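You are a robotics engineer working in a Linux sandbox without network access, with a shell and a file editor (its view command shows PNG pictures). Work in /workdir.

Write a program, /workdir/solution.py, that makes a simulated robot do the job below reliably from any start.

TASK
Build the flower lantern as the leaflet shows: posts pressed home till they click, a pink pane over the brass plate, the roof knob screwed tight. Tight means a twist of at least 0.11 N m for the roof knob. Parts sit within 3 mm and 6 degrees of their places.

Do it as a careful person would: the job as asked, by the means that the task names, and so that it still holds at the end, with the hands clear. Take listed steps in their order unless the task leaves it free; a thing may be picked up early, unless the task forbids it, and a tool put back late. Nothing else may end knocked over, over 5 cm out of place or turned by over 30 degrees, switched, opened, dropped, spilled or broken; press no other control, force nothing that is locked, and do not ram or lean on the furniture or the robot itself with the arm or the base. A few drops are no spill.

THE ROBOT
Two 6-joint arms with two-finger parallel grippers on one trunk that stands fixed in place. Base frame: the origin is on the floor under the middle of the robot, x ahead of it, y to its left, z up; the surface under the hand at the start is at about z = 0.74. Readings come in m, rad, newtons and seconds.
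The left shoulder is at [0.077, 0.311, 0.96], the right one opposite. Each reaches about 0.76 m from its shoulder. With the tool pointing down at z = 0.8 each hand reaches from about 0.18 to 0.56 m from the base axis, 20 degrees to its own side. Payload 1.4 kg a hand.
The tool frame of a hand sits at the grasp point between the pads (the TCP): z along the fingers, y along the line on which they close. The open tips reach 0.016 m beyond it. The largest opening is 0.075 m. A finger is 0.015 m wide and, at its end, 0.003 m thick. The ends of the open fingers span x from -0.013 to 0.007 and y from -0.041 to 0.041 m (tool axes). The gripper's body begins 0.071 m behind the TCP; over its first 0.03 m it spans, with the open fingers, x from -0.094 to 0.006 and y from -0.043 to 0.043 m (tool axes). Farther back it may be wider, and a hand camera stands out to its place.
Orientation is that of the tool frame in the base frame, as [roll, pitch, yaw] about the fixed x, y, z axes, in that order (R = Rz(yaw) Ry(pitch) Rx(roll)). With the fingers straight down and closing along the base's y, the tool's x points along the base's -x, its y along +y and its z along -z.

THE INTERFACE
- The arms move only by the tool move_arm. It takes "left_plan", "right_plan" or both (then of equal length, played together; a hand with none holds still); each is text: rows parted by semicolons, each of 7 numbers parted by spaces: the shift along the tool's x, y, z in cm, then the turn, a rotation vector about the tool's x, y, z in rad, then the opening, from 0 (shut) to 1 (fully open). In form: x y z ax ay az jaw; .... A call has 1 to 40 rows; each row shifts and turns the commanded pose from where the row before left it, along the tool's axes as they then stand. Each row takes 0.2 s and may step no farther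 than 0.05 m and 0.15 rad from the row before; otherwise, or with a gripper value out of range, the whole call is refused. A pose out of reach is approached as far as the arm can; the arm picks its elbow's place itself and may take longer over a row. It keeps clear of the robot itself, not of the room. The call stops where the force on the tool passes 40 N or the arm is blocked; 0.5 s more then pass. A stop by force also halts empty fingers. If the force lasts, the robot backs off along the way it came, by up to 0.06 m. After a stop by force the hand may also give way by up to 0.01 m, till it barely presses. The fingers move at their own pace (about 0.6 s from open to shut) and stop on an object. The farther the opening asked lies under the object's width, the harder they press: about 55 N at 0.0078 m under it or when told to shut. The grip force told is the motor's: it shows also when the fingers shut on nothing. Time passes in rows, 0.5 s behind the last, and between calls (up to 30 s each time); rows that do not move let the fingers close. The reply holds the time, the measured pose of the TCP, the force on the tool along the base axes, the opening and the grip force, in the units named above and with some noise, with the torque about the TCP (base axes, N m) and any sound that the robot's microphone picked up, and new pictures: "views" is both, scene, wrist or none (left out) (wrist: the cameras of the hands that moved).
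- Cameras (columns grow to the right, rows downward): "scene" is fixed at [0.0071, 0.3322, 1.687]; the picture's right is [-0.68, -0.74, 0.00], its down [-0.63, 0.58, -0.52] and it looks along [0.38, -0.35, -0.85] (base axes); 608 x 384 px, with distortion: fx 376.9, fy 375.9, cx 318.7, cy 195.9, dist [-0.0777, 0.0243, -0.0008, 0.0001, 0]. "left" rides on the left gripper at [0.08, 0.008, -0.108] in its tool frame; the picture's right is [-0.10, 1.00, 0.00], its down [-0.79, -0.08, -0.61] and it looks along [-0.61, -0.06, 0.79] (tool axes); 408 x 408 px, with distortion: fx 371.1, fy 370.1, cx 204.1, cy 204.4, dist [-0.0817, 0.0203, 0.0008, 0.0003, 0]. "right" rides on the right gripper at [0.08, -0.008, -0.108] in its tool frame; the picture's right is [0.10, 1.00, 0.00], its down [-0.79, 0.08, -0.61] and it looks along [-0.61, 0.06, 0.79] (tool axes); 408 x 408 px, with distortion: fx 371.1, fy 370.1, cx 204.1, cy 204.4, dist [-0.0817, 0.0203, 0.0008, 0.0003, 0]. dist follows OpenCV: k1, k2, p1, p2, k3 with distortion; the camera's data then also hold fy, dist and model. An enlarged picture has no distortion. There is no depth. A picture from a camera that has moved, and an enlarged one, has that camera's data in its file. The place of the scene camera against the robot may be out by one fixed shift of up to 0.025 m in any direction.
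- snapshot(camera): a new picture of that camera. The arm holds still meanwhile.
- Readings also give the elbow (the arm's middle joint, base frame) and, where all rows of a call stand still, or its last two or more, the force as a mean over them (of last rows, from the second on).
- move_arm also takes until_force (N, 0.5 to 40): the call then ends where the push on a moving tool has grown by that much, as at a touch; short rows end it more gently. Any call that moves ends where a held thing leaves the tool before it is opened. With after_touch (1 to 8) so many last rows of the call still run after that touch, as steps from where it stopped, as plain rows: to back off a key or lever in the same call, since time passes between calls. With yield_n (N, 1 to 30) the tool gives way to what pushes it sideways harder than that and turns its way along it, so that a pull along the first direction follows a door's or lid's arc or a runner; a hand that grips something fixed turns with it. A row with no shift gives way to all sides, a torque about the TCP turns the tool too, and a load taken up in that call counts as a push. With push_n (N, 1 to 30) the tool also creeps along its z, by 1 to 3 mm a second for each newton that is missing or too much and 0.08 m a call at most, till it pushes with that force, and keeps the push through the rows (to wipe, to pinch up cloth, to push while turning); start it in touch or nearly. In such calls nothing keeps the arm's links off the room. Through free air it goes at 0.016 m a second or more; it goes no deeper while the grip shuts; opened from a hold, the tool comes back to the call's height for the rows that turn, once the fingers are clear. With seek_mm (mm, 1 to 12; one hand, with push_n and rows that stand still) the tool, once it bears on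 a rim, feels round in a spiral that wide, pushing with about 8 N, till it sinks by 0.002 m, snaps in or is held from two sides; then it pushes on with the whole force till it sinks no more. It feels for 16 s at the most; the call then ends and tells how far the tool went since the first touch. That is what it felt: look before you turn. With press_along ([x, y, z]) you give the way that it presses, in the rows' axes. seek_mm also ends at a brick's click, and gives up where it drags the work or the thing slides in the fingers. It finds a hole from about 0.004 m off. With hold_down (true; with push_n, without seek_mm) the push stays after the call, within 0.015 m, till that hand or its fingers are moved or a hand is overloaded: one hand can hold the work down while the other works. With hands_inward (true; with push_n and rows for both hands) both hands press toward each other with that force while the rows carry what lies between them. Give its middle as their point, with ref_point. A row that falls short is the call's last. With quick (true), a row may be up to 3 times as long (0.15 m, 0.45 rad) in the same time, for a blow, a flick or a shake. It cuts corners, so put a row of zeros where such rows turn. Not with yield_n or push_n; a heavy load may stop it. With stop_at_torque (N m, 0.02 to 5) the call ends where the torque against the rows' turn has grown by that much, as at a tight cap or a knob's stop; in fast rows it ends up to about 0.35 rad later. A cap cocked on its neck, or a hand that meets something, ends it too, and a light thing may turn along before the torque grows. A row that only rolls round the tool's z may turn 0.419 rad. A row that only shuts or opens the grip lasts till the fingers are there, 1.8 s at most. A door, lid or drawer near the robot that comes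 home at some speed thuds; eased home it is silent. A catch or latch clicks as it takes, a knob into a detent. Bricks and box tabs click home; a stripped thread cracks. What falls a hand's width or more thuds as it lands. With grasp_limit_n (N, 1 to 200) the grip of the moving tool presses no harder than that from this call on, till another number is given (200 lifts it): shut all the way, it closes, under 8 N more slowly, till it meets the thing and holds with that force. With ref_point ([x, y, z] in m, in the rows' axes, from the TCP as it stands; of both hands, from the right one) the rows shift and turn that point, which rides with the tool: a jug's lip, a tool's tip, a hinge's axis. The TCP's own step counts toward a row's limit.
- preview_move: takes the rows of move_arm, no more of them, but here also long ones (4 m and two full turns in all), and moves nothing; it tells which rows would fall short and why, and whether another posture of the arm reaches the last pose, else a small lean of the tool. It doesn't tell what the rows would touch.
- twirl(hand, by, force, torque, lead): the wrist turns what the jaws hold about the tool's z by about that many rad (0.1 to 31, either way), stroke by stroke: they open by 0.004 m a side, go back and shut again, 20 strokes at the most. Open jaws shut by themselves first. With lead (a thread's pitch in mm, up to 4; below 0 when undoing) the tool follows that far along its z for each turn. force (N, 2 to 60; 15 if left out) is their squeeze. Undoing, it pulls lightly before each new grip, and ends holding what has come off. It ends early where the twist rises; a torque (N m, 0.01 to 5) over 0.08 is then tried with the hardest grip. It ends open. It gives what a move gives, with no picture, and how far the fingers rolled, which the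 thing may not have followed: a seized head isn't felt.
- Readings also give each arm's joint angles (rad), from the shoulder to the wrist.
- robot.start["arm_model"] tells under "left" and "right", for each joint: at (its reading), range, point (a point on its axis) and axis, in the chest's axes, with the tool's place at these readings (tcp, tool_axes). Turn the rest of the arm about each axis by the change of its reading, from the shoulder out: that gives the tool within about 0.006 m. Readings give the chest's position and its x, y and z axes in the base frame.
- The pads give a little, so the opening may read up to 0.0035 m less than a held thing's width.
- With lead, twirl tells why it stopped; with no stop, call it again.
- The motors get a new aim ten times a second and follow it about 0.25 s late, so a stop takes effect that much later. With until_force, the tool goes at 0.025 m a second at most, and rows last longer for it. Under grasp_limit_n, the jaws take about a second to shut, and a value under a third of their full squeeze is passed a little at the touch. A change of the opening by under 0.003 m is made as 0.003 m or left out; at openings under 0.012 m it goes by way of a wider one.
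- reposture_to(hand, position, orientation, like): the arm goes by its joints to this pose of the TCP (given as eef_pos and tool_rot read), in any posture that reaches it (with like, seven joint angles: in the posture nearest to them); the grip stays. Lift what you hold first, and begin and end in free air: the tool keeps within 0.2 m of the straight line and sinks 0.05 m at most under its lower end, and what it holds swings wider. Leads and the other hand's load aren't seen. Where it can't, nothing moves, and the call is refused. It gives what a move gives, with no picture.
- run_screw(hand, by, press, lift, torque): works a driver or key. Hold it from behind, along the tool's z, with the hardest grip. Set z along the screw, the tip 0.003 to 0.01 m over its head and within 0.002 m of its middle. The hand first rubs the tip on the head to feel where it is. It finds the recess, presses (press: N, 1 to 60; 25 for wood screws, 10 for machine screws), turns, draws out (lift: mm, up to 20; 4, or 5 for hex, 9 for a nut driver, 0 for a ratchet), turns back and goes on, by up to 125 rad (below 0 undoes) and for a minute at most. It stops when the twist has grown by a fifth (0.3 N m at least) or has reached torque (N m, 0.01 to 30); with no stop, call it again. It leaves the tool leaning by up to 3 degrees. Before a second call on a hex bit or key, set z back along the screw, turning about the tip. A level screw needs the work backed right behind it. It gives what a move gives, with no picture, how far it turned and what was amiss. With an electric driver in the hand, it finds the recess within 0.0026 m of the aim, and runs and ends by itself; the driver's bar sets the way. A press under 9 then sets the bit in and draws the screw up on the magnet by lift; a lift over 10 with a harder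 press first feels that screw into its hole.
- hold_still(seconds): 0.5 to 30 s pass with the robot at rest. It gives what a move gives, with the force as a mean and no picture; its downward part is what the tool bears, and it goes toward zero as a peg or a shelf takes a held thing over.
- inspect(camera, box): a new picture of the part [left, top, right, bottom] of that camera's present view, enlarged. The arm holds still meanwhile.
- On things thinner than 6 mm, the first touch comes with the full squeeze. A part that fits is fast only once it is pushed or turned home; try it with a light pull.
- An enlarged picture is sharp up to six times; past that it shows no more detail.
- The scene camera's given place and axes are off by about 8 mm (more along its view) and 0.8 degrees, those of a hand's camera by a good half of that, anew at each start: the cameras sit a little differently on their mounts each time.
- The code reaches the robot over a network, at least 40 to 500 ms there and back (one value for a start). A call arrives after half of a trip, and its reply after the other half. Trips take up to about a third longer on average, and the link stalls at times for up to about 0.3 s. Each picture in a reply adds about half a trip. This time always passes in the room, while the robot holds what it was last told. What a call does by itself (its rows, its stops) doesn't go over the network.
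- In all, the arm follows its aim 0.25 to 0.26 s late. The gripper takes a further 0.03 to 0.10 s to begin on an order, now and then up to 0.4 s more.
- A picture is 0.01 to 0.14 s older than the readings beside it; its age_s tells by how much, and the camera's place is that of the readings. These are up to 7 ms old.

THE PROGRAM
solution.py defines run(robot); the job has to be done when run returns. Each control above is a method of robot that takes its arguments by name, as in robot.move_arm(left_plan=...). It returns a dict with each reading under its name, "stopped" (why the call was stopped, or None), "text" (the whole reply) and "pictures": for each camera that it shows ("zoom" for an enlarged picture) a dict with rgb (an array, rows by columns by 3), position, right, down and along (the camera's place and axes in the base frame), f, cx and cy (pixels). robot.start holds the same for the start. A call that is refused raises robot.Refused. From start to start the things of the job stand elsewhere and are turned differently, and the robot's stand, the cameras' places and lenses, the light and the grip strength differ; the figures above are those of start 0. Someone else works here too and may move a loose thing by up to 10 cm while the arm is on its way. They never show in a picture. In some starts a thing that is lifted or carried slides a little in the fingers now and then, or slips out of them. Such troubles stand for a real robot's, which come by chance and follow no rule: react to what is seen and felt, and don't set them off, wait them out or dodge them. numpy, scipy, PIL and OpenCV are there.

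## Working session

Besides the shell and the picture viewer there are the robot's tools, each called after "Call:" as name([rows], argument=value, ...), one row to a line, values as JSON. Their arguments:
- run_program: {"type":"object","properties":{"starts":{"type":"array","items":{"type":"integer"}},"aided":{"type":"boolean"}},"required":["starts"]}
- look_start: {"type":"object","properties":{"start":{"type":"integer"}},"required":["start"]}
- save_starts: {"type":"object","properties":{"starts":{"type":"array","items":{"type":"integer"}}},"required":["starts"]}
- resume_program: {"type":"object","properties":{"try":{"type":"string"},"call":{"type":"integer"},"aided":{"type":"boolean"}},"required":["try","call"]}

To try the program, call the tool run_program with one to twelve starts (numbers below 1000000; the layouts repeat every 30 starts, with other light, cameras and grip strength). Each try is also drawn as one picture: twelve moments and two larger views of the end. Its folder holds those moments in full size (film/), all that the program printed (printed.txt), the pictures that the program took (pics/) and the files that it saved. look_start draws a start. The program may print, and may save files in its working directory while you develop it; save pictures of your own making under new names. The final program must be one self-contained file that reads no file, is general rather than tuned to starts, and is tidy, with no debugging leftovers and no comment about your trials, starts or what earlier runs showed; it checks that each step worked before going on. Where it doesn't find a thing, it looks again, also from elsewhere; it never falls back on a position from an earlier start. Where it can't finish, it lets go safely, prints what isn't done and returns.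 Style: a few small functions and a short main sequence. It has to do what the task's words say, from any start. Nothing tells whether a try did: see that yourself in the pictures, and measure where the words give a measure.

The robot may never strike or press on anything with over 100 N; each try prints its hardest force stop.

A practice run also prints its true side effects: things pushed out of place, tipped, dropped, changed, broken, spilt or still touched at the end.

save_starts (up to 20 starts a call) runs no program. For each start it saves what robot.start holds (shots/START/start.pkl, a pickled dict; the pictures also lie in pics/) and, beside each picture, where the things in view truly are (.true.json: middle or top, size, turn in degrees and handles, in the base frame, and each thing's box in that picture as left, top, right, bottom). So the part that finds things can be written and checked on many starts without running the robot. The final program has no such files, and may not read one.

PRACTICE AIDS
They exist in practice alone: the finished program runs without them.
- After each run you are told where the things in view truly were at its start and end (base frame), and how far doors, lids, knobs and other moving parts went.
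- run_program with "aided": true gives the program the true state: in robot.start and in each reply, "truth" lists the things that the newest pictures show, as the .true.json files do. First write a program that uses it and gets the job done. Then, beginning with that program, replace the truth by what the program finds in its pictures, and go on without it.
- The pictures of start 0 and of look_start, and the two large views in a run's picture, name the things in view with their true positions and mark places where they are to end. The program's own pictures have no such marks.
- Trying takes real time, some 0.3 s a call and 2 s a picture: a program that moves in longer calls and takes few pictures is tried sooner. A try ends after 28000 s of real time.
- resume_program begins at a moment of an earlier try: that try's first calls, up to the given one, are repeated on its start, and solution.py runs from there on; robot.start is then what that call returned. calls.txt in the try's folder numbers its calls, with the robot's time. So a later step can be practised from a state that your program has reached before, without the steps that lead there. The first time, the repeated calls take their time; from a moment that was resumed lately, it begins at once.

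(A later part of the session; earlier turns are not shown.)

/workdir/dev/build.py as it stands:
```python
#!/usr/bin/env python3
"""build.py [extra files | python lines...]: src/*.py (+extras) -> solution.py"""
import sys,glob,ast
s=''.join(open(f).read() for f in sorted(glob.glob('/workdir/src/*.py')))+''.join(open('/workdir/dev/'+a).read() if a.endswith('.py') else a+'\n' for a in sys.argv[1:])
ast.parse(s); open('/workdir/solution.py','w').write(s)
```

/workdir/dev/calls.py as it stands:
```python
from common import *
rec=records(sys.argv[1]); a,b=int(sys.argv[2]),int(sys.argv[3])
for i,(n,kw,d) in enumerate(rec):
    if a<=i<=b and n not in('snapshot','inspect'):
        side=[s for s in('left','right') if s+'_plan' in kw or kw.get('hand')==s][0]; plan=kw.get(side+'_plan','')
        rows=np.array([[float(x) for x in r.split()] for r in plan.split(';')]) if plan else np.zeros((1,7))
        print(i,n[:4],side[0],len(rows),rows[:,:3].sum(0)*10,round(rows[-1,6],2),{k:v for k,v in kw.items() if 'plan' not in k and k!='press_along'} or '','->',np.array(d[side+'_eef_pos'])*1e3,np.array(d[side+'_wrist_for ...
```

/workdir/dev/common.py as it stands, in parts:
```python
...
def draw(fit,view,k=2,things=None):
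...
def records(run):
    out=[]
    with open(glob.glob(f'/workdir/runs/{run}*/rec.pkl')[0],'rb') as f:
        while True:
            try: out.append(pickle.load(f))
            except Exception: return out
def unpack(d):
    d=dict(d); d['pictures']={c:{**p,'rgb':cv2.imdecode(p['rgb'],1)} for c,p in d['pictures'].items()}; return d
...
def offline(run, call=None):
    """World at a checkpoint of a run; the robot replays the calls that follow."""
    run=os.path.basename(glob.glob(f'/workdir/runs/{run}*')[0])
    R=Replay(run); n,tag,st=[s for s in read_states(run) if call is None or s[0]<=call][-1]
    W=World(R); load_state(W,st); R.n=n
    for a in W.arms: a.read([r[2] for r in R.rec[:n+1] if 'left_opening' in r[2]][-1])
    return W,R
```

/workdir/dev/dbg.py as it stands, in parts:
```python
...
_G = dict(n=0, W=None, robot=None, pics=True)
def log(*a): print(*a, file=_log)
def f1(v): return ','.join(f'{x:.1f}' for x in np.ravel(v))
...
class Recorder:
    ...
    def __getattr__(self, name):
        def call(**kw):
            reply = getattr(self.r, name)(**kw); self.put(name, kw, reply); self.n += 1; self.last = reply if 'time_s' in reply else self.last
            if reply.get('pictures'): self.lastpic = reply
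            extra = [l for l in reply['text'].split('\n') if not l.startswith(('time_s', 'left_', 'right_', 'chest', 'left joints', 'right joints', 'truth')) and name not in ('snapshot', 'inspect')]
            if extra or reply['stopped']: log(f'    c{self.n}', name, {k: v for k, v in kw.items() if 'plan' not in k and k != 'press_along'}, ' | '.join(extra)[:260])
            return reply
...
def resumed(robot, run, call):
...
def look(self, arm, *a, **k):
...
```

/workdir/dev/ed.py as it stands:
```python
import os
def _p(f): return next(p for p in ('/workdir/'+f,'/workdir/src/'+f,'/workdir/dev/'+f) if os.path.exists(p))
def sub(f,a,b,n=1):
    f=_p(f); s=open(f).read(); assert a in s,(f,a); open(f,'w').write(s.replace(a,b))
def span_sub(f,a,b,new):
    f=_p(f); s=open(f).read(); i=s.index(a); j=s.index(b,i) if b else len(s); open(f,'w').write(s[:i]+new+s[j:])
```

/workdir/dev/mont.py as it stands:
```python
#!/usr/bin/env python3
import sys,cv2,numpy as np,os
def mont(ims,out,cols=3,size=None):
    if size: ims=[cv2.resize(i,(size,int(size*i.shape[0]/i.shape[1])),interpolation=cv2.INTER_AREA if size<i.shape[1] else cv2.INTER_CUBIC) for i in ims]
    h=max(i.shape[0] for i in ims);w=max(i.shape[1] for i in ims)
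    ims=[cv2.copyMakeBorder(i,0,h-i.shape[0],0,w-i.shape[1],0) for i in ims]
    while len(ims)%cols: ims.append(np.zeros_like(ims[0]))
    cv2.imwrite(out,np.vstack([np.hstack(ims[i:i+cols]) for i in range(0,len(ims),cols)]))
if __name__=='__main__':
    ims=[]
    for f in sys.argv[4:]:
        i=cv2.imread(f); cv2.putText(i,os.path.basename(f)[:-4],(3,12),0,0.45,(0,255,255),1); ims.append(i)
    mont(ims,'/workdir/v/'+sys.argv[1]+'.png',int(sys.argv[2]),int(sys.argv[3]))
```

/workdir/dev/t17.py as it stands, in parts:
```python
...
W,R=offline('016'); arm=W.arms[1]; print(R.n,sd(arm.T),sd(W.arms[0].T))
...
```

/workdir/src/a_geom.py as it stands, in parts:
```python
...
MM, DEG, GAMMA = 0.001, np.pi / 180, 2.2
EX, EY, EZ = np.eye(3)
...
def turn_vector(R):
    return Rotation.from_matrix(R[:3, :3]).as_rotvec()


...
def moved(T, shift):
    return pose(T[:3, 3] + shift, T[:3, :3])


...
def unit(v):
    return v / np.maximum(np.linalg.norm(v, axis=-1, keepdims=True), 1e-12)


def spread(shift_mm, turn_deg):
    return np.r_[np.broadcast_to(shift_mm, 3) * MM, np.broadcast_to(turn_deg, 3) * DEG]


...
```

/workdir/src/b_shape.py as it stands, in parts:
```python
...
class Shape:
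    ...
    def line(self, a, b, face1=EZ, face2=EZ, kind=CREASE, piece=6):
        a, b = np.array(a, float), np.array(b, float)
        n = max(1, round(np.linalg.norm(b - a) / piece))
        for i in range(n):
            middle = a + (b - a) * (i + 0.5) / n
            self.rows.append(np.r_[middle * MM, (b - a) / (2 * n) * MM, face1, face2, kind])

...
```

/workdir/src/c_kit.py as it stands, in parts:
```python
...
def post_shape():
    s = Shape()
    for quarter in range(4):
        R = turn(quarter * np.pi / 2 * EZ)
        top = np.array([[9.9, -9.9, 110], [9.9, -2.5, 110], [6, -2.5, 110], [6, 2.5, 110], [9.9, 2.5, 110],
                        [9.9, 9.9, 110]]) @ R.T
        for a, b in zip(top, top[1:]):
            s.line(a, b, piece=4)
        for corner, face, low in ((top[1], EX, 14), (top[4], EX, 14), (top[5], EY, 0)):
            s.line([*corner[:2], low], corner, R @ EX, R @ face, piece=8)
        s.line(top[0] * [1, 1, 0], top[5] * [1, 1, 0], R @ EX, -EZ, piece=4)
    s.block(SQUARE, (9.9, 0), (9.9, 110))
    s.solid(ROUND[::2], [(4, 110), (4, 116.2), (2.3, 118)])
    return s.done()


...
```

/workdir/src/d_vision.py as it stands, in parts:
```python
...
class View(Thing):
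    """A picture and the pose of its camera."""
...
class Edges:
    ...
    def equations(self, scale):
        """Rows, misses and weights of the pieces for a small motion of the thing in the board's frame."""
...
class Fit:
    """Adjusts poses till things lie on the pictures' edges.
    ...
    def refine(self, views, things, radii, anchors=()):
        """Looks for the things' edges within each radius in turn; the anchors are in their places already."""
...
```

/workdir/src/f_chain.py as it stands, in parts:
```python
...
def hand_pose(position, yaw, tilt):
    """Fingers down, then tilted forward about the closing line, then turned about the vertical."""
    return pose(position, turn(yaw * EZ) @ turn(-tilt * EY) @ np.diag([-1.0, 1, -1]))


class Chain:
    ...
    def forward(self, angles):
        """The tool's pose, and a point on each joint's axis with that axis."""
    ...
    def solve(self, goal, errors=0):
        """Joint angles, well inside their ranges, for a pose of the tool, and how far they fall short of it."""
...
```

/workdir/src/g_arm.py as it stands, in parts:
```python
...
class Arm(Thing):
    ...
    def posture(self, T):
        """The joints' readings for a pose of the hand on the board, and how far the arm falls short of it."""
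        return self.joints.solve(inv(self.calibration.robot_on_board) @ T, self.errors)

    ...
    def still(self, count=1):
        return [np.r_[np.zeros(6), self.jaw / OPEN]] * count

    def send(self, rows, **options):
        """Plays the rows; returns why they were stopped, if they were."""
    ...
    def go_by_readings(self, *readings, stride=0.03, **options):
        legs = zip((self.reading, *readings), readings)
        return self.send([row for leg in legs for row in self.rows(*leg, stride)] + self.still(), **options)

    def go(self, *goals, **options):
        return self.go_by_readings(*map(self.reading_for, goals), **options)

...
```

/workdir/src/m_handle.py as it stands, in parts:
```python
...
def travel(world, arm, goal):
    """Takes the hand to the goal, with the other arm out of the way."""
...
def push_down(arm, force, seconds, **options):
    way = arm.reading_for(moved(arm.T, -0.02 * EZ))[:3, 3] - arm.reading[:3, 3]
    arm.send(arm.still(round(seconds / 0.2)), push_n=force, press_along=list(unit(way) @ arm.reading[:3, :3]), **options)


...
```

View /workdir/runs/023_start23/film.png

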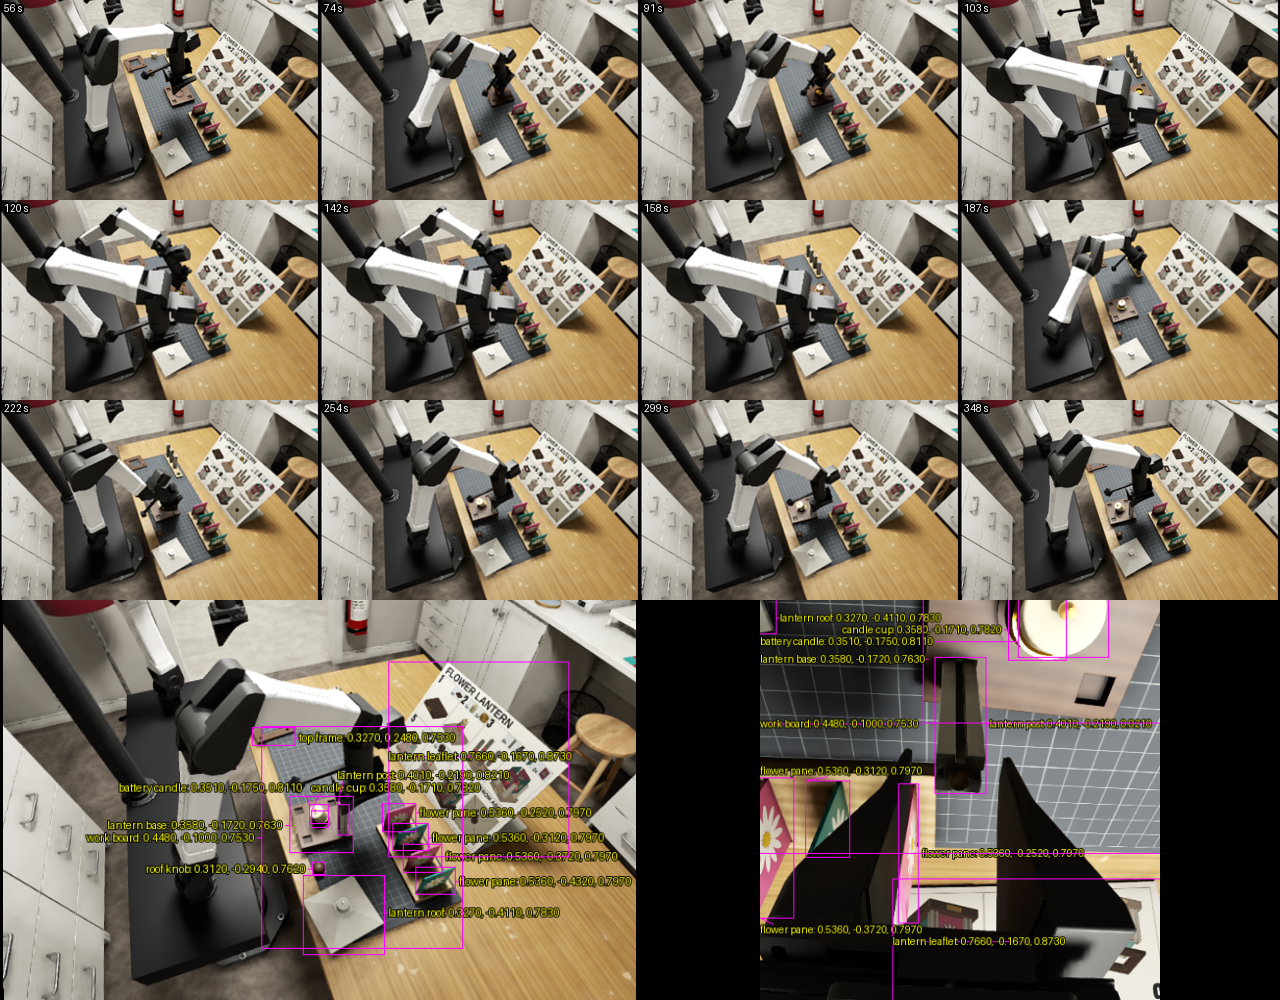

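```bash
cd /workdir/dev; cat > tru.py <<'E'
from common import *
rec=records(sys.argv[1]); names=sys.argv[2].split(','); a,b=(int(sys.argv[3]),int(sys.argv[4])) if len(sys.argv)>3 else (0,9999); last={}
for i,(n,kw,d) in enumerate(rec):
    if a<=i<=b and d.get('truth'):
        c=d['truth']; c=c['things'] if isinstance(c,dict) else c
        for nm in names:
            s=' ; '.join(f"{t['centre']} y{t['yaw']:.0f} t{t['tilt']} {t['foot_top_z']}" for t in c if t['name'].split()[-1]==nm and (nm not in('post','pane') or t['centre'][0]<.47))
            if s and s!=last.get(nm): print(i,nm,s); last[nm]=s
E
python3 tru.py 023 candle,post 99 160; python3 calls.py 023 143 156; python3 - <<'E'
from common import *
r=records('023')
print(r[143][2]['text']); print({k:v for k,v in r[143][2].items() if k not in('text','pictures','truth') and 'left' not in k and 'right' not in k})
for i in (150,151,152): print(i,r[i][1].get('press_along'),r[i][2].get('right_joint angles'),r[i][2].get('right_moment'))
E
```

```text
99 candle [0.494, -0.1, 0.823] y-61 t1 [0.792, 0.854]
101 candle [0.494, -0.1, 0.823] y-61 t2 [0.792, 0.854]
102 candle [0.494, -0.1, 0.81] y-61 t2 [0.779, 0.841]
105 candle [0.494, -0.1, 0.807] y-61 t2 [0.776, 0.838]
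106 candle [0.495, -0.101, 0.806] y-61 t0 [0.776, 0.837]
116 candle [0.495, -0.101, 0.807] y-61 t0 [0.776, 0.837]
118 candle [0.492, -0.102, 0.811] y-61 t1 [0.78, 0.841]
119 candle [0.369, -0.163, 0.816] y-61 t1 [0.785, 0.847]
121 candle [0.37, -0.164, 0.814] y-61 t1 [0.783, 0.844]
122 candle [0.372, -0.164, 0.806] y-61 t0 [0.776, 0.837]
133 post [0.416, -0.209, 0.839] y-90 t1 [0.779, 0.898]
135 post [0.417, -0.208, 0.837] y-89 t1 [0.777, 0.896]
136 post [0.417, -0.208, 0.835] y-89 t2 [0.775, 0.894]
137 post [0.416, -0.209, 0.834] y-89 t2 [0.774, 0.893]
140 post [0.416, -0.209, 0.833] y-89 t2 [0.773, 0.892]
143 candle [0.373, -0.164, 0.808] y-61 t1 [0.777, 0.839]
143 post [0.417, -0.209, 0.821] y-89 t2 [0.762, 0.881]
147 candle [0.373, -0.164, 0.808] y-60 t1 [0.777, 0.839]
148 post [0.418, -0.209, 0.821] y-89 t2 [0.762, 0.881]
151 candle [0.374, -0.164, 0.808] y-60 t1 [0.777, 0.839]
152 candle [0.415, -0.164, 0.83] y-65 t33 [0.791, 0.869]
152 post [0.459, -0.208, 0.819] y-89 t34 [0.764, 0.873]
155 candle [0.372, -0.164, 0.812] y-69 t21 [0.776, 0.847]
155 post [0.426, -0.203, 0.821] y-87 t0 [0.762, 0.88]
158 post [0.427, -0.203, 0.821] y-86 t0 [0.762, 0.88]
143 move r 6 [0. 0. 0.] 0.0 {'push_n': 5} -> [ 411.6 -213.3  823.7] [-3.7 -1.3 11. ] 0.019  
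146 move r 5 [0. 0. 0.] 0.0 {'push_n': 6} -> [ 411.8 -213.5  823.7] [-2.8  0.2 10.3] 0.019  
147 move r 5 [0. 0. 0.] 0.0 {'push_n': 6} -> [ 412.  -213.5  823.8] [-4.   0.2  9.5] 0.019  
148 move r 5 [0. 0. 0.] 0.0 {'push_n': 6} -> [ 412.1 -213.4  823.8] [-4.3  0.1  8.2] 0.019  
149 move r 5 [0. 0. 0.] 0.0 {'push_n': 6} -> [ 412.3 -213.3  823.7] [-3.3  1.   8.9] 0.019  
150 move r 5 [0. 0. 0.] 0.0 {'push_n': 6} -> [ 412.3 -213.3  823.7] [-3.9 -0.8  8.4] 0.019  
151 move r 5 [0. 0. 0.] 0.0 {'push_n': 6} -> [ 412.6 -213.3  823.8] [-5.5 -0.2  7.8] 0.019  
152 move r 15 [0. 0. 0.] 0.0 {'push_n': 28} -> [ 456.3 -211.2  805.5] [ 0.3 -3.3 18.4] 0.0194  
155 move r 1 [0. 0. 0.] 0.48  -> [ 443.3 -210.8  793.6] [-2.5  0.1 -0.1] 0.0364 stopped in row 1 (right hand): the force on the tool passed its limit at 40 N (the readings are from after the stop); the commanded pose is now the measured one 
156 move r 5 [  2.71   0.19 -39.71] 0.48  -> [ 415.1 -211.   820.4] [ 4.3 -0.2 -2.3] 0.0364  
time_s: 203.3
left_eef_pos: [0.2426, 0.4159, 0.9933]
left_tool_rot: [-3.142, -0.042, 3.117]
left_wrist_force: [0.5, -0.6, -0.1]
left_mean force: [-0.51, -0.3, 0.05]
left_moment: [-0.01, -0.06, 0.02]
left_opening: 0.0517
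left_finger_force: 0.0
left_joint angles: [-0.457, -0.035, 0.0, 1.815, 1.398, 1.59, -0.482]
left_elbow: [0.0698, 0.3051, 1.224]
right_eef_pos: [0.4116, -0.2133, 0.8237]
right_tool_rot: [-3.138, 0.608, -3.112]
right_wrist_force: [-3.7, -1.3, 11.0]
right_mean force: [-1.46, -0.28, 5.13]
right_moment: [-0.17, 0.03, -0.03]
right_opening: 0.019
right_finger_force: 50.8
right_joint angles: [0.284, 0.222, 0.0, 2.332, -0.005, 1.719, 0.211]
right_elbow: [0.135, -0.2781, 1.217]
right joints allow a turn about the tool's z of: [1.92, -2.269]
chest position: [-0.0003, 0.0, 0.9599]
chest axes: [[1.0, 0.0, 0.0003], [0.0, 1.0, -0.0001], [-0.0003, 0.0001, 1.0]]
heard: snap
{'stopped': None, 'time_s': 203.3, 'chest position': [-0.0003, 0.0, 0.9599], 'chest axes': [[1.0, 0.0, 0.0003], [0.0, 1.0, -0.0001], [-0.0003, 0.0001, 1.0]], 'heard': 'snap'}
150 [np.float64(0.5908409957676041), np.float64(0.001471510797145294), np.float64(0.8067866833161786)] [0.284, 0.223, 0.0, 2.334, -0.01, 1.717, 0.208] [-0.02, -0.07, 0.06]
151 [np.float64(0.5917404584520334), np.float64(0.001394952065775796), np.float64(0.8061273372983401)] [0.284, 0.223, 0.0, 2.334, -0.01, 1.717, 0.206] [0.06, -0.14, 0.06]
152 [np.float64(0.5919064659282418), np.float64(0.0012746277283783155), np.float64(0.8060056519134919)] [0.281, 0.368, 0.0, 2.381, -0.407, 1.766, 0.178] [-0.09, 0.13, 0.22]
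```

```bash
cd /workdir/dev; cat > x9.py <<'E'
def run(robot):
    robot = Recorder(robot); W = resumed(robot, '019_start23', 28); arm = W.arms[1]
    arm.jaw = 0; _G['pics'] = False
    np.set_printoptions(precision=2)
    for tilt, head in ((0, 20), (0, -25), (20, 20), (40, 20), (30, -15)):
        top = hand_pose([-.125, -.035, .024], head * DEG, tilt * DEG)
        travel(W, arm, moved(top, .03 * EZ)); W.look(arm); arm.go(top)
        for steps in ((3, 3, 3), (9,)):
            push_down(arm, 3, 3); arm.send(arm.still(3)); cmd = arm.reading; f0 = arm.force; q0 = arm.angles; m0 = np.array(arm.reply['right_moment']); r0 = arm.reading
            log('tilt', tilt, head, f1(f0))
            for s in steps:
                arm.go_by_readings(moved(arm.reading, -s * MM * EZ), stride=.002); cmd = moved(cmd, -s * MM * EZ); arm.send(arm.still(4))
                T, pts, ax = arm.joints.forward(arm.angles); J = np.c_[np.cross(ax, T[:3, 3] - pts), ax].T
                miss = np.r_[cmd[:3, 3] - arm.reading[:3, 3], turn_vector(cmd[:3, :3] @ arm.reading[:3, :3].T)]
                w = np.r_[np.array(arm.reply['right_mean force']) - f0, np.array(arm.reply['right_moment']) - m0]
                log('  ', s, 'moved', f1((arm.reading[:3, 3] - r0[:3, 3]) / MM), 'dF', f1(w[:3]), 'dq', np.linalg.solve(J, miss) / DEG, 'tau', -J.T @ w)
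            arm.go(top)
E
./build.py dbg.py x9.py; sed -i "s/('time_s', 'left_'/('stops so far', 'time_s', 'left_'/" dbg.py
```

```text
(no output)
```

Call:
resume_program(try="019_start23", call=28)

```text
start 23: the program ran to its end; ended at 199 s after 85 calls; force stops 1, the hardest at 40 N; side effects: lantern board is still touched; picture: runs/024_start23/film.png
truly, at the start (base frame, m): candle cup middle [0.399, 0.12, 0.758], turned -45.0 degrees; battery candle middle [0.464, 0.259, 0.778], turned -24.0 degrees; flower pane middle [0.536, -0.252, 0.797], turned 0.0 degrees; flower pane middle [0.536, -0.312, 0.797], turned 0.0 degrees; flower pane middle [0.536, -0.432, 0.797], turned 0.0 degrees; flower pane middle [0.536, -0.372, 0.797], turned 0.0 degrees; top frame middle [0.327, 0.248, 0.753], turned 6.0 degrees; lantern roof middle [0.327, -0.411, 0.783], turned -171.0 degrees; lantern post middle [0.553, 0.23, 0.807], turned -90.0 degrees; lantern post middle [0.553, 0.17, 0.807], turned -90.0 degrees; lantern post middle [0.553, 0.11, 0.807], turned -90.0 degrees; lantern post middle [0.553, 0.05, 0.807], turned -90.0 degrees; roof knob middle [0.312, -0.294, 0.762], turned 111.0 degrees; lantern base middle [0.493, -0.1, 0.763], turned -90.0 degrees; work board middle [0.448, -0.1, 0.753], turned -90.0 degrees
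truly, at the end (base frame, m): battery candle middle [0.465, 0.259, 0.778], turned -24.0 degrees; flower pane middle [0.536, -0.253, 0.797], turned 0.0 degrees; flower pane middle [0.536, -0.313, 0.797], turned 0.0 degrees; flower pane middle [0.536, -0.433, 0.797], turned 0.0 degrees; flower pane middle [0.536, -0.373, 0.797], turned 0.0 degrees; top frame middle [0.328, 0.248, 0.753], turned 6.0 degrees; lantern roof middle [0.327, -0.411, 0.783], turned -171.0 degrees; lantern post middle [0.554, 0.23, 0.807], turned -90.0 degrees; lantern post middle [0.554, 0.17, 0.807], turned -90.0 degrees; lantern post middle [0.554, 0.11, 0.807], turned -90.0 degrees; lantern post middle [0.553, 0.05, 0.807], turned -90.0 degrees; roof knob middle [0.312, -0.294, 0.762], turned 111.0 degrees; work board middle [0.448, -0.1, 0.753], turned -90.0 degrees; lantern base middle [0.493, -0.1, 0.763], turned -90.0 degrees; lantern leaflet middle [0.766, -0.167, 0.873], turned -86.0 degrees
```

```bash
cd /workdir; dev/lg 024 | grep -v ' run '; python3 dev/mont.py a 4 408 runs/023_start23/n0089{a,b}.jpg runs/023_start23/n0140{a,b}.jpg runs/023_start23/n0070a.jpg runs/023_start23/n0126a.jpg runs/023_start23/n0130a.jpg runs/023_start23/n0116a.jpg
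```

```text
tilt 0 20 -3.7,-2.0,6.1
   3 moved -.1,-.1,-.3 dF 1.4,.5,4.3 dq [ .01  .28  .2  -.59  .01  .01] tau [ .09  1.8   1.28  .18 -.04 -.01]
   3 moved -.2,-.4,-.9 dF 2.3,1.1,10.5 dq [ .05  .53  .36 -1.12  .02  .05] tau [.   4.12 2.68 .17 .05 .03]
   3 moved -.5,-.2,-1.3 dF 3.3,.7,15.0 dq [-.01  .75  .63 -1.78  .03  .11] tau [ .29  5.84  3.71  .17 -.01  .03]
tilt 0 20 4.1,1.9,6.2
   9 moved -.9,-.1,-.9 dF -2.8,-1.6,14.8 dq [-.05  .96  .39 -1.63  .02  .07] tau [ .04  4.36  1.06 -1.44  .11  .05]
tilt 0 -25 -.6,.5,5.5
   3 moved -.6,.9,-.5 dF -1.5,-1.8,7.7 dq [-.06  .21  .25 -.65  .22 -.11] tau [ .35  2.32  .58 -.62 -.04  .05]
   3 moved -1.0,1.2,-.8 dF -.3,-2.2,12.2 dq [-.06  .61  .26 -1.06  .37 -.05] tau [ .63  4.05  1.71 -.5  -.06  .11]
   3 moved -1.1,1.0,-1.4 dF .2,-3.0,18.2 dq [-.01  .76  .59 -1.79  .46  .03] tau [ .96  6.1   2.74 -.69 -.04  .12]
tilt 0 -25 3.8,.9,5.8
   9 moved -.6,-.6,-1.7 dF -4.2,-2.8,17.8 dq [ .13  .95  .27 -1.42  .19  .2 ] tau [ .19  5.11  1.06 -1.61  .19  .18]
tilt 20 20 -1.9,-1.2,4.9
   3 moved -.3,-.7,-.5 dF -1.6,-.2,9.5 dq [ .08  .51 -.06 -.45 -.01 -.03] tau [-.2   2.81  1.22 -.1   .09 -.02]
   3 moved -.4,-.8,-1.0 dF -4.2,-1.4,17.1 dq [ .12  .93  .05 -1.03  .06  .  ] tau [-.18  4.76  1.51 -.55  .09 -.06]
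   3 moved -1.1,-1.3,-2.6 dF -4.7,-1.5,24.0 dq [ .07  1.12  .22 -1.7  -.09 -.05] tau [-.25  6.92  2.65 -.49  .14 -.05]
tilt 20 20 -3.3,-2.5,8.7
   9 moved -1.7,-.6,-3.4 dF -1.2,-.3,21.0 dq [-.07  .93  .33 -1.78 -.1  -.14] tau [-.05  6.6   3.55  .25  .07 -.08]
tilt 40 20 -1.5,-.5,1.9
   3 moved 2.7,1.9,-1.0 dF -3.5,-2.3,9.0 dq [-.23  .06  .04  .72 -.37 -.06] tau [ .16  2.13  .12  .09 -.12  .02]
   3 moved 6.0,3.0,-1.6 dF -3.2,-2.0,11.3 dq [-.16  .15 -.16  1.99 -.41  .01] tau [ .1   3.11  .9   .57 -.12  .03]
   3 moved 9.0,4.0,-2.2 dF -5.0,-2.7,13.2 dq [-.15  .29  .01  2.35 -.59 -.04] tau [ .09  3.38  .47  .42 -.17  .03]
tilt 40 20 -4.0,-2.2,13.2
    c94 move_arm {} stops so far: 1, the hardest at 40 N | stopped in row 5 (right hand): the force on the tool passed its limit at 40 N (the readings are from after the 
    c95 move_arm {} stops so far: 1, the hardest at 40 N
   9 moved 5.8,1.9,.2 dF 2.9,1.8,-12.9 dq [ .06  1.57 -.14  .4  -.21  .18] tau [-.09 -3.52 -1.31 -.58  .08  .01]
    c96 move_arm {} stops so far: 1, the hardest at 40 N
    c97 move_arm {} stops so far: 1, the hardest at 40 N
    c99 move_arm {} stops so far: 1, the hardest at 40 N
    c100 move_arm {'push_n': 3} stops so far: 1, the hardest at 40 N
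    c101 move_arm {} stops so far: 1, the hardest at 40 N
tilt 30 -15 -.2,.1,3.6
    c102 move_arm {} stops so far: 1, the hardest at 40 N
    c103 move_arm {} stops so far: 1, the hardest at 40 N
   3 moved -.3,-.3,-.7 dF -3.1,-1.2,9.7 dq [-.02  .45  .03 -.53 -.05  .07] tau [-.13  2.55  .59 -.33 -.2   .09]
    c104 move_arm {} stops so far: 1, the hardest at 40 N
    c105 move_arm {} stops so far: 1, the hardest at 40 N
   3 moved -.1,-.6,-1.6 dF -8.7,-1.2,19.1 dq [-.18  .73  .22 -1.11 -.51  .13] tau [-.86  4.85  .6  -.86 -.13 -.03]
    c106 move_arm {} stops so far: 1, the hardest at 40 N
    c107 move_arm {} stops so far: 1, the hardest at 40 N
   3 moved -.9,-1.0,-3.1 dF -10.1,-1.4,25.0 dq [-.28  1.06  .18 -1.51 -.65  .3 ] tau [-1.02  6.54  1.22 -.89 -.23  .01]
    c108 move_arm {} stops so far: 1, the hardest at 40 N
    c109 move_arm {'push_n': 3} stops so far: 1, the hardest at 40 N
    c110 move_arm {} stops so far: 1, the hardest at 40 N
tilt 30 -15 -.2,.4,4.2
    c111 move_arm {} stops so far: 1, the hardest at 40 N
    c112 move_arm {} stops so far: 1, the hardest at 40 N
   9 moved -.8,-1.1,-2.3 dF -7.7,-.6,24.7 dq [-.05  1.18  .35 -1.91 -.24  .19] tau [-.94  6.83  2.12 -.44 -.1  -.02]
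    c113 move_arm {} stops so far: 1, the hardest at 40 N
```

View /workdir/v/a.png

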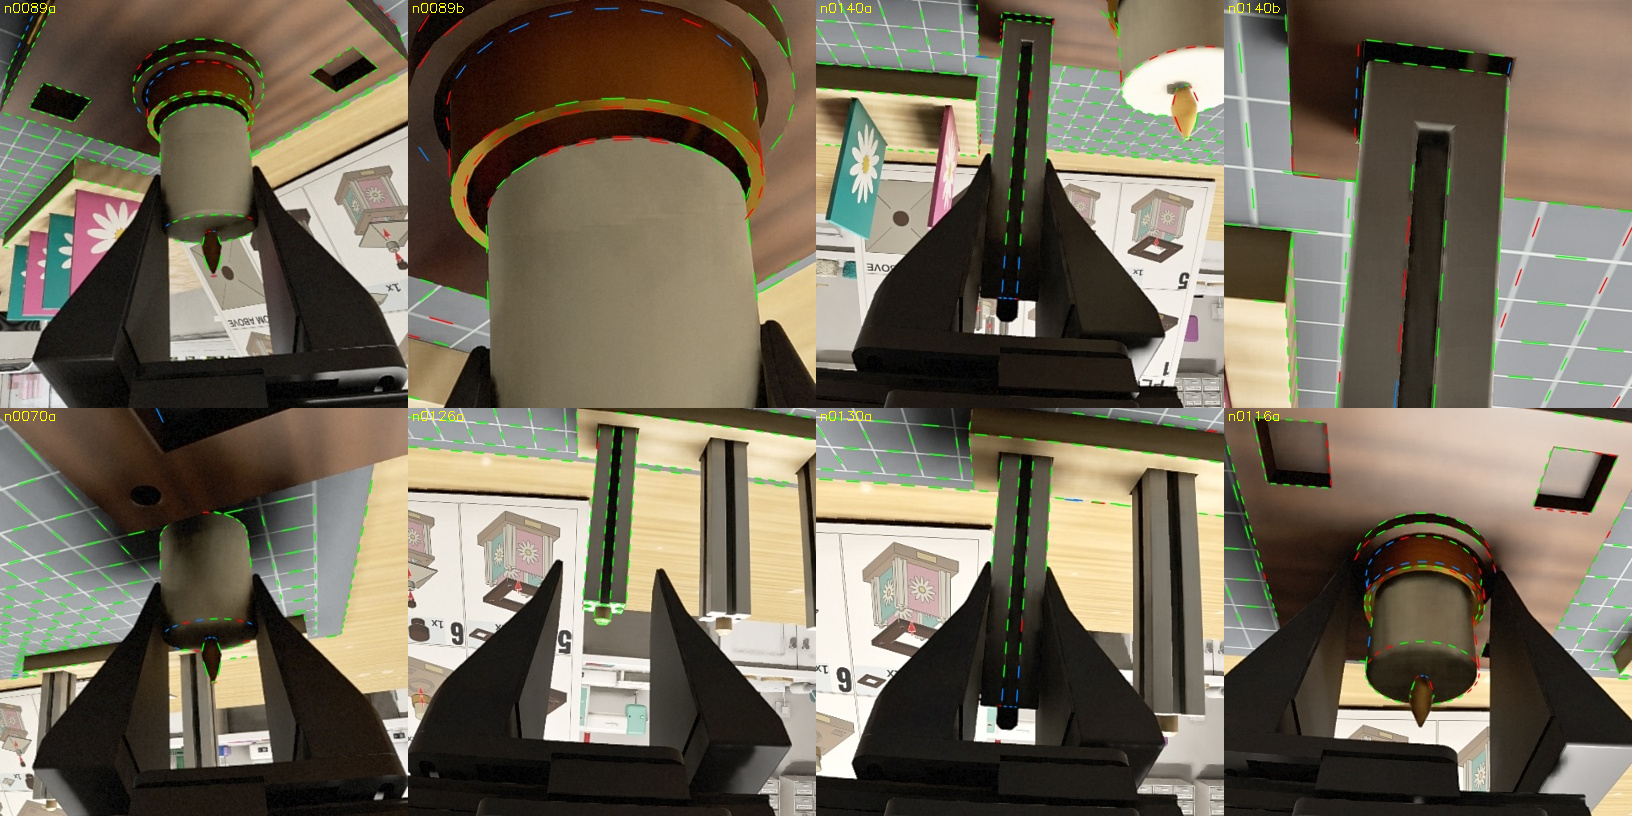

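```bash
cd /workdir/dev; cat > t21.py <<'E'
from common import *
def held_overlay(run, call, pics, k=1):
    W,R=offline(run,call); arm=[a for a in W.arms if a.held][0]; part=arm.held; out=[]
    for i in pics:
        d=unpack(R.rec[i][2]); v=View(list(d['pictures'].values())[0],arm.mount,arm)
        fit=Fit({part:spread(.001,.001)},[]).refine([v],[part],(10,))
        e=fit.edges[0]; s=part.shape
        if v.focal[0]>500:
            for m,x in zip(s.middle[e.index]/MM,e.miss):
                if m[2]<3: print(f1(m),f'{x:.1f}',end=' | ')
            print(v.focal)
        out.append(draw(fit,v,k))
    return out
if __name__=='__main__':
    ims=held_overlay('023',133,[134,138],2)+held_overlay('023',73,[84,90],2)
    cv2.imwrite('/workdir/v/a.png',np.hstack([cv2.resize(i,(600,600),interpolation=cv2.INTER_AREA) for i in ims[:3]]))
    W,R=offline('023',133); a=W.arms[1]
    for tilt in (0,10,15,20,30):
        T=hand_pose([-.08,-.11,.07],0,tilt*DEG); q,_=a.posture(T); t,p,ax=a.joints.forward(q); print(tilt,(t[:3,3]-p[3])/MM,(t[:3,3]-p[4])/MM)
E
python3 t21.py
```

```text
0 [ -59.73    1.46 -236.82] [ -93.79   -5.61 -160.42]
10 [ -18.36    3.55 -243.65] [ -64.42   -6.81 -174.23]
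15 [   2.56    4.74 -244.35] [ -48.94   -7.33 -179.16]
20 [  23.43    6.05 -243.22] [ -33.1    -7.8  -182.73]
30 [  64.42    9.   -235.55] [  -0.79   -8.5  -185.67]
```

View /workdir/v/a.png

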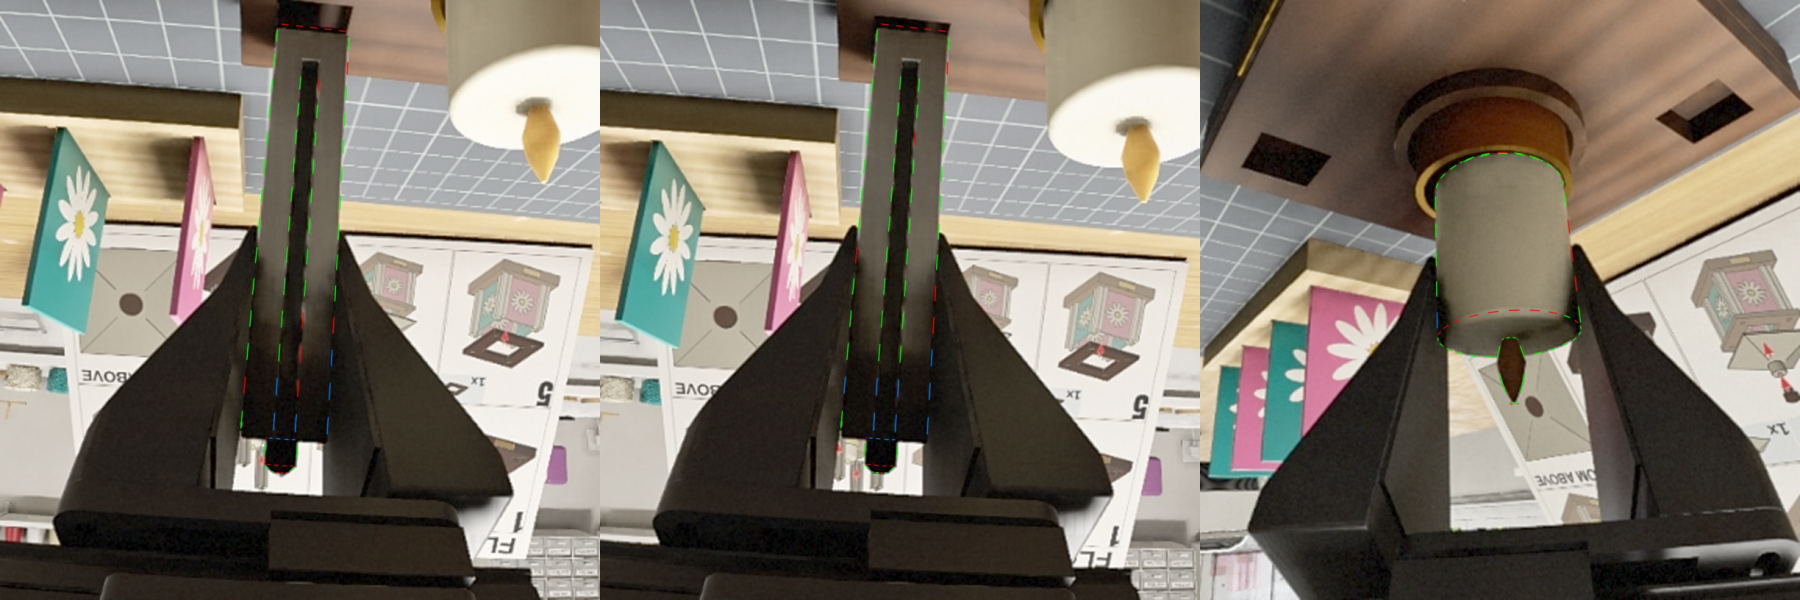

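```bash
cd /workdir/dev; python3 - <<'E'
from t21 import *
r=records('023'); z=[i for i,x in enumerate(r) if x[0]=='inspect']; print(z)
ims=held_overlay('023',133,[139,142],1)+held_overlay('023',73,[85,91],1)
cv2.imwrite('/workdir/v/a.png',np.hstack([cv2.resize(i,(450,450),interpolation=cv2.INTER_AREA) for i in ims])); print(ims[0].shape)
E
```

```text
[49, 53, 56, 85, 91, 101, 104, 139, 142, 145, 154, 179, 184, 187, 190, 193, 198, 215, 222, 225, 231, 248, 252, 258, 261, 264, 270]
-9.9,7.9,0.0 -7.8 | -9.9,4.0,0.0 -7.8 | -9.9,0.0,0.0 -8.4 | -9.9,-4.0,0.0 -8.7 | -9.9,-7.9,0.0 inf | [1065.1 1065.1]
-9.9,7.9,0.0 -7.8 | -9.9,4.0,0.0 -8.0 | -9.9,0.0,0.0 -8.4 | -9.9,-4.0,0.0 -8.7 | -9.9,-7.9,0.0 10.0 | [1065.1 1065.1]
-6.8,16.5,1.5 1.4 | -10.9,14.2,1.5 1.0 | -14.2,10.9,1.5 0.6 | -14.9,8.6,0.8 0.3 | -15.1,6.3,0.0 -0.4 | -16.5,6.8,1.5 0.2 | -16.2,2.1,0.0 -2.0 | -17.7,2.3,1.5 -0.3 | -16.2,-2.1,0.0 -2.6 | -17.7,-2.3,1.5 -0.4 | -15.1,-6.3,0.0 0.1 | -16.5,-6.8,1.5 -0.5 | -13.0,-10.0,0.0 -1.9 | -14.2,-10.9,1.5 -0.5 | -12.2,-12.2,0.8 -1.4 | -10.9,-14.2,1.5 -0.6 | -6.8,-16.5,1.5 -0.7 | -2.3,-17.7,1.5 -0.3 | [1091.1 1091.1]
-6.8,16.5,1.5 1.2 | -10.9,14.2,1.5 0.9 | -14.2,10.9,1.5 0.6 | -14.9,8.6,0.8 0.3 | -15.1,6.3,0.0 -0.3 | -16.5,6.8,1.5 0.3 | -16.2,2.1,0.0 -2.0 | -17.7,2.3,1.5 -0.2 | -16.2,-2.1,0.0 -2.5 | -17.7,-2.3,1.5 -0.2 | -15.1,-6.3,0.0 -2.6 | -16.5,-6.8,1.5 -0.4 | -13.0,-10.0,0.0 -1.6 | -14.2,-10.9,1.5 -0.3 | -12.2,-12.2,0.8 -1.2 | -10.9,-14.2,1.5 -0.2 | -6.8,-16.5,1.5 0.0 | -2.3,-17.7,1.5 -0.1 | [1091.1 1091.1]
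(408, 408, 3)
```

View /workdir/v/a.png

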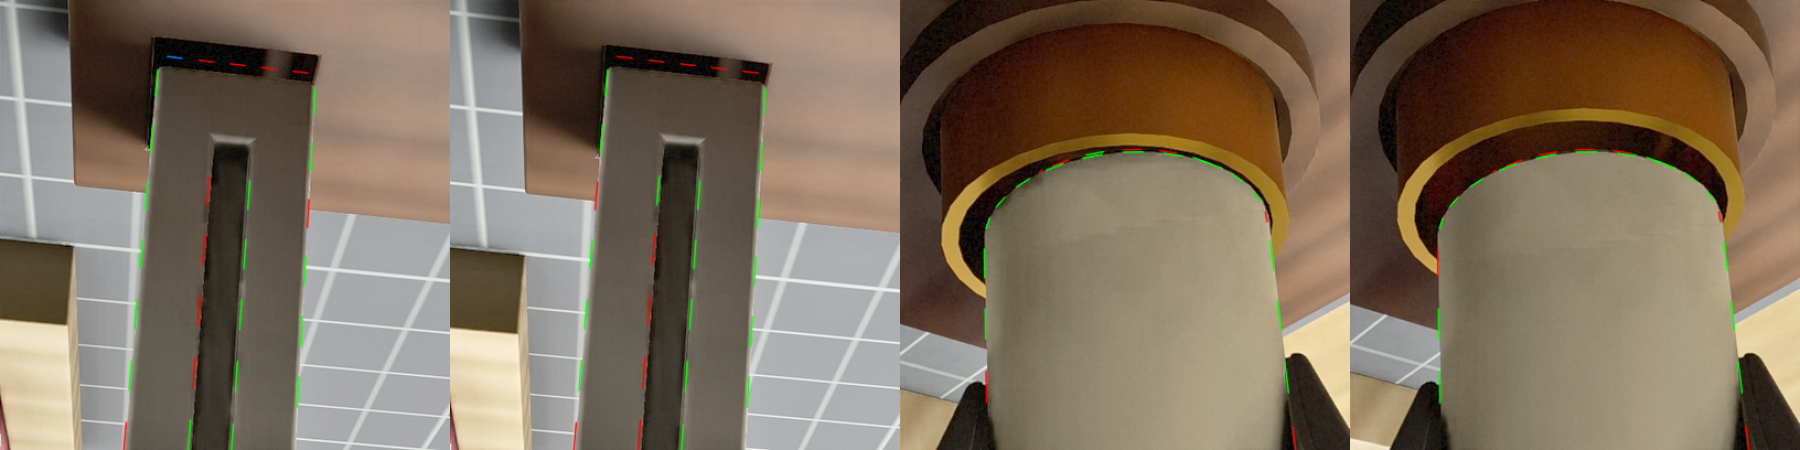

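```bash
cd /workdir/dev; python3 - <<'E'
from ed import *
sub('c_kit.py','''((top[1], EX, 14), (top[4], EX, 14), (top[5], EY, 0))''','''((top[1], EX, 10), (top[4], EX, 10), (top[5], EY, 2))''')
sub('c_kit.py','''        s.line(top[0] * [1, 1, 0], top[5] * [1, 1, 0], R @ EX, -EZ, piece=4)
''','''        s.line(top[0] - 108 * EZ, top[5] - 108 * EZ, R @ EX, -EZ, piece=4)
''')
E
cat > resid.py <<'E'
"""resid.py RUN name calls...: the part's edge residuals (mm, outward/up signed via dz and dr regression) per (z, r) group"""
from common import *
def resid(run,name,calls,shape=None,show=None):
    groups={}; ims=[]
    for c in calls:
        W,R=offline(run,c); side=R.rec[R.n+1][1]['camera']; arm=[a for a in W.arms if a.side==side][0]
        parts=[p for p in W.posts+W.panes+W.loose if p.name==name and p.local is not None]; part=min(parts,key=lambda p:math.dist(p.T[:3,3],arm.T[:3,3]))
        if shape: part.shape=shape
        fit=W.look(arm,{part:spread(.3,.1) if part.holder is arm else spread([2,2,.05],[.1,.1,2 if part.turns<5 else .01])},radius=8)
        fit.refine([fit.view],[part],(5,),[W.board]); ims.append(draw(fit,fit.view,2))
        for e in fit.edges:
            if e.thing is not part: continue
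            rows,m,w=e.equations(2); P=e.points; r=np.hypot(P[:,0],P[:,1]) if part.turns>4 else np.abs(P[:,:2]).max(1)
            out=unit(P*[1,1,0]) if part.turns>4 else np.sign(P)*[1,1,0]*(np.abs(P)>=np.abs(P[:,:2]).max(1)[:,None]-1e-4)
            g=rows[:,:3]@part.T[:3,:3]*MM; h=np.abs(part.shape.half[e.index]); vertical=h[:,2]>1e-5
            for i in np.flatnonzero(np.isfinite(e.miss)):
                groups.setdefault(('side' if vertical[i] else round(P[i,2]/MM,1),round(r[i]/MM/(4 if vertical[i] else 1))*(4 if vertical[i] else 1)),[]).append([g[i]@out[i],g[i,2],m[i]])
    for k,v in sorted(groups.items(),key=str):
        v=np.array(v); w=np.ones(len(v))
        for _ in range(8):
            A=v[:,:2]*w[:,None]; x=np.linalg.solve(A.T@v[:,:2]+.5*np.eye(2),A.T@v[:,2]); w=1/(1+((v[:,2]-v[:,:2]@x)/.7)**2)
        if len(v)>3: print(k,len(v),'dr,dz',x,'inl',round(w.mean(),2))
    return ims
if __name__=='__main__':
    ims=resid(sys.argv[1],sys.argv[2],map(int,sys.argv[3:])); cv2.imwrite('/workdir/v/a.png',np.hstack(ims[:2]))
E
python3 resid.py 023 candle 65 70 73 107 110 124;  python3 resid.py 023 post 126 130 133; python3 resid.py 023 base 107 110 116 124; python3 resid.py 022 cup 29 34 37 58
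```

```text
('side', 16) 39 dr,dz [0.02 0.08] inl 0.82
('side', 4) 24 dr,dz [0.04 0.13] inl 0.83
(np.float64(0.0), 16) 9 dr,dz [0.17 0.24] inl 0.7
(np.float64(1.5), 18) 30 dr,dz [ 0.02 -0.08] inl 0.79
(np.float64(44.0), 18) 112 dr,dz [-0.14  0.1 ] inl 0.57
(np.float64(45.0), 2) 18 dr,dz [0.05 0.05] inl 0.64
(np.float64(51.0), 4) 4 dr,dz [-0.07  0.02] inl 0.54
(np.float64(61.0), 1) 36 dr,dz [-0.38 -0.17] inl 0.52
('side', 4) 4 dr,dz [-0.04  0.19] inl 1.0
('side', 8) 113 dr,dz [-0.05  0.04] inl 0.79
(np.float64(110.0), 10) 14 dr,dz [-0.17 -0.13] inl 0.79
(np.float64(110.0), 4) 7 dr,dz [0.65 0.72] inl 0.63
(np.float64(110.0), 8) 6 dr,dz [ 0.   -0.06] inl 0.92
(np.float64(118.0), 2) 8 dr,dz [0.07 0.15] inl 0.69
(np.float64(2.0), 10) 5 dr,dz [ 0.12 -0.15] inl 0.98
('side', 28) 4 dr,dz [0.09 0.01] inl 0.92
('side', 64) 11 dr,dz [ 0.13 -0.02] inl 0.8
(np.float64(0.0), 66) 12 dr,dz [-0.51 -0.34] inl 0.74
(np.float64(24.0), 22) 9 dr,dz [0.24 0.17] inl 0.79
(np.float64(24.0), 26) 12 dr,dz [-0.03 -0.17] inl 0.84
(np.float64(24.0), 28) 9 dr,dz [0.11 0.04] inl 0.91
(np.float64(24.0), 36) 26 dr,dz [ 0.03 -0.12] inl 0.79
(np.float64(24.0), 41) 26 dr,dz [ 0.02 -0.11] inl 0.83
(np.float64(24.0), 45) 24 dr,dz [-0.08 -0.08] inl 0.87
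(np.float64(24.0), 49) 21 dr,dz [-0.1  -0.08] inl 0.85
(np.float64(24.0), 54) 21 dr,dz [-0.13 -0.06] inl 0.81
(np.float64(24.0), 56) 88 dr,dz [-0.03 -0.03] inl 0.78
(np.float64(24.0), 66) 169 dr,dz [-0.    0.07] inl 0.71
(np.float64(30.0), 18) 13 dr,dz [ 1.21 -1.19] inl 0.43
(np.float64(30.0), 21) 13 dr,dz [ 0.27 -0.55] inl 0.16
(np.float64(30.0), 22) 31 dr,dz [-0.11 -0.08] inl 0.49
(np.float64(30.0), 26) 23 dr,dz [0.09 0.32] inl 0.64
(np.float64(30.0), 28) 14 dr,dz [0.16 0.38] inl 0.94
('side', 24) 8 dr,dz [ 0.07 -0.  ] inl 0.65
(np.float64(2.0), 22) 13 dr,dz [ 0.24 -0.78] inl 0.76
(np.float64(20.0), 20) 96 dr,dz [-0.1  -0.03] inl 0.9
(np.float64(20.0), 22) 80 dr,dz [0.1  0.03] inl 0.94
```

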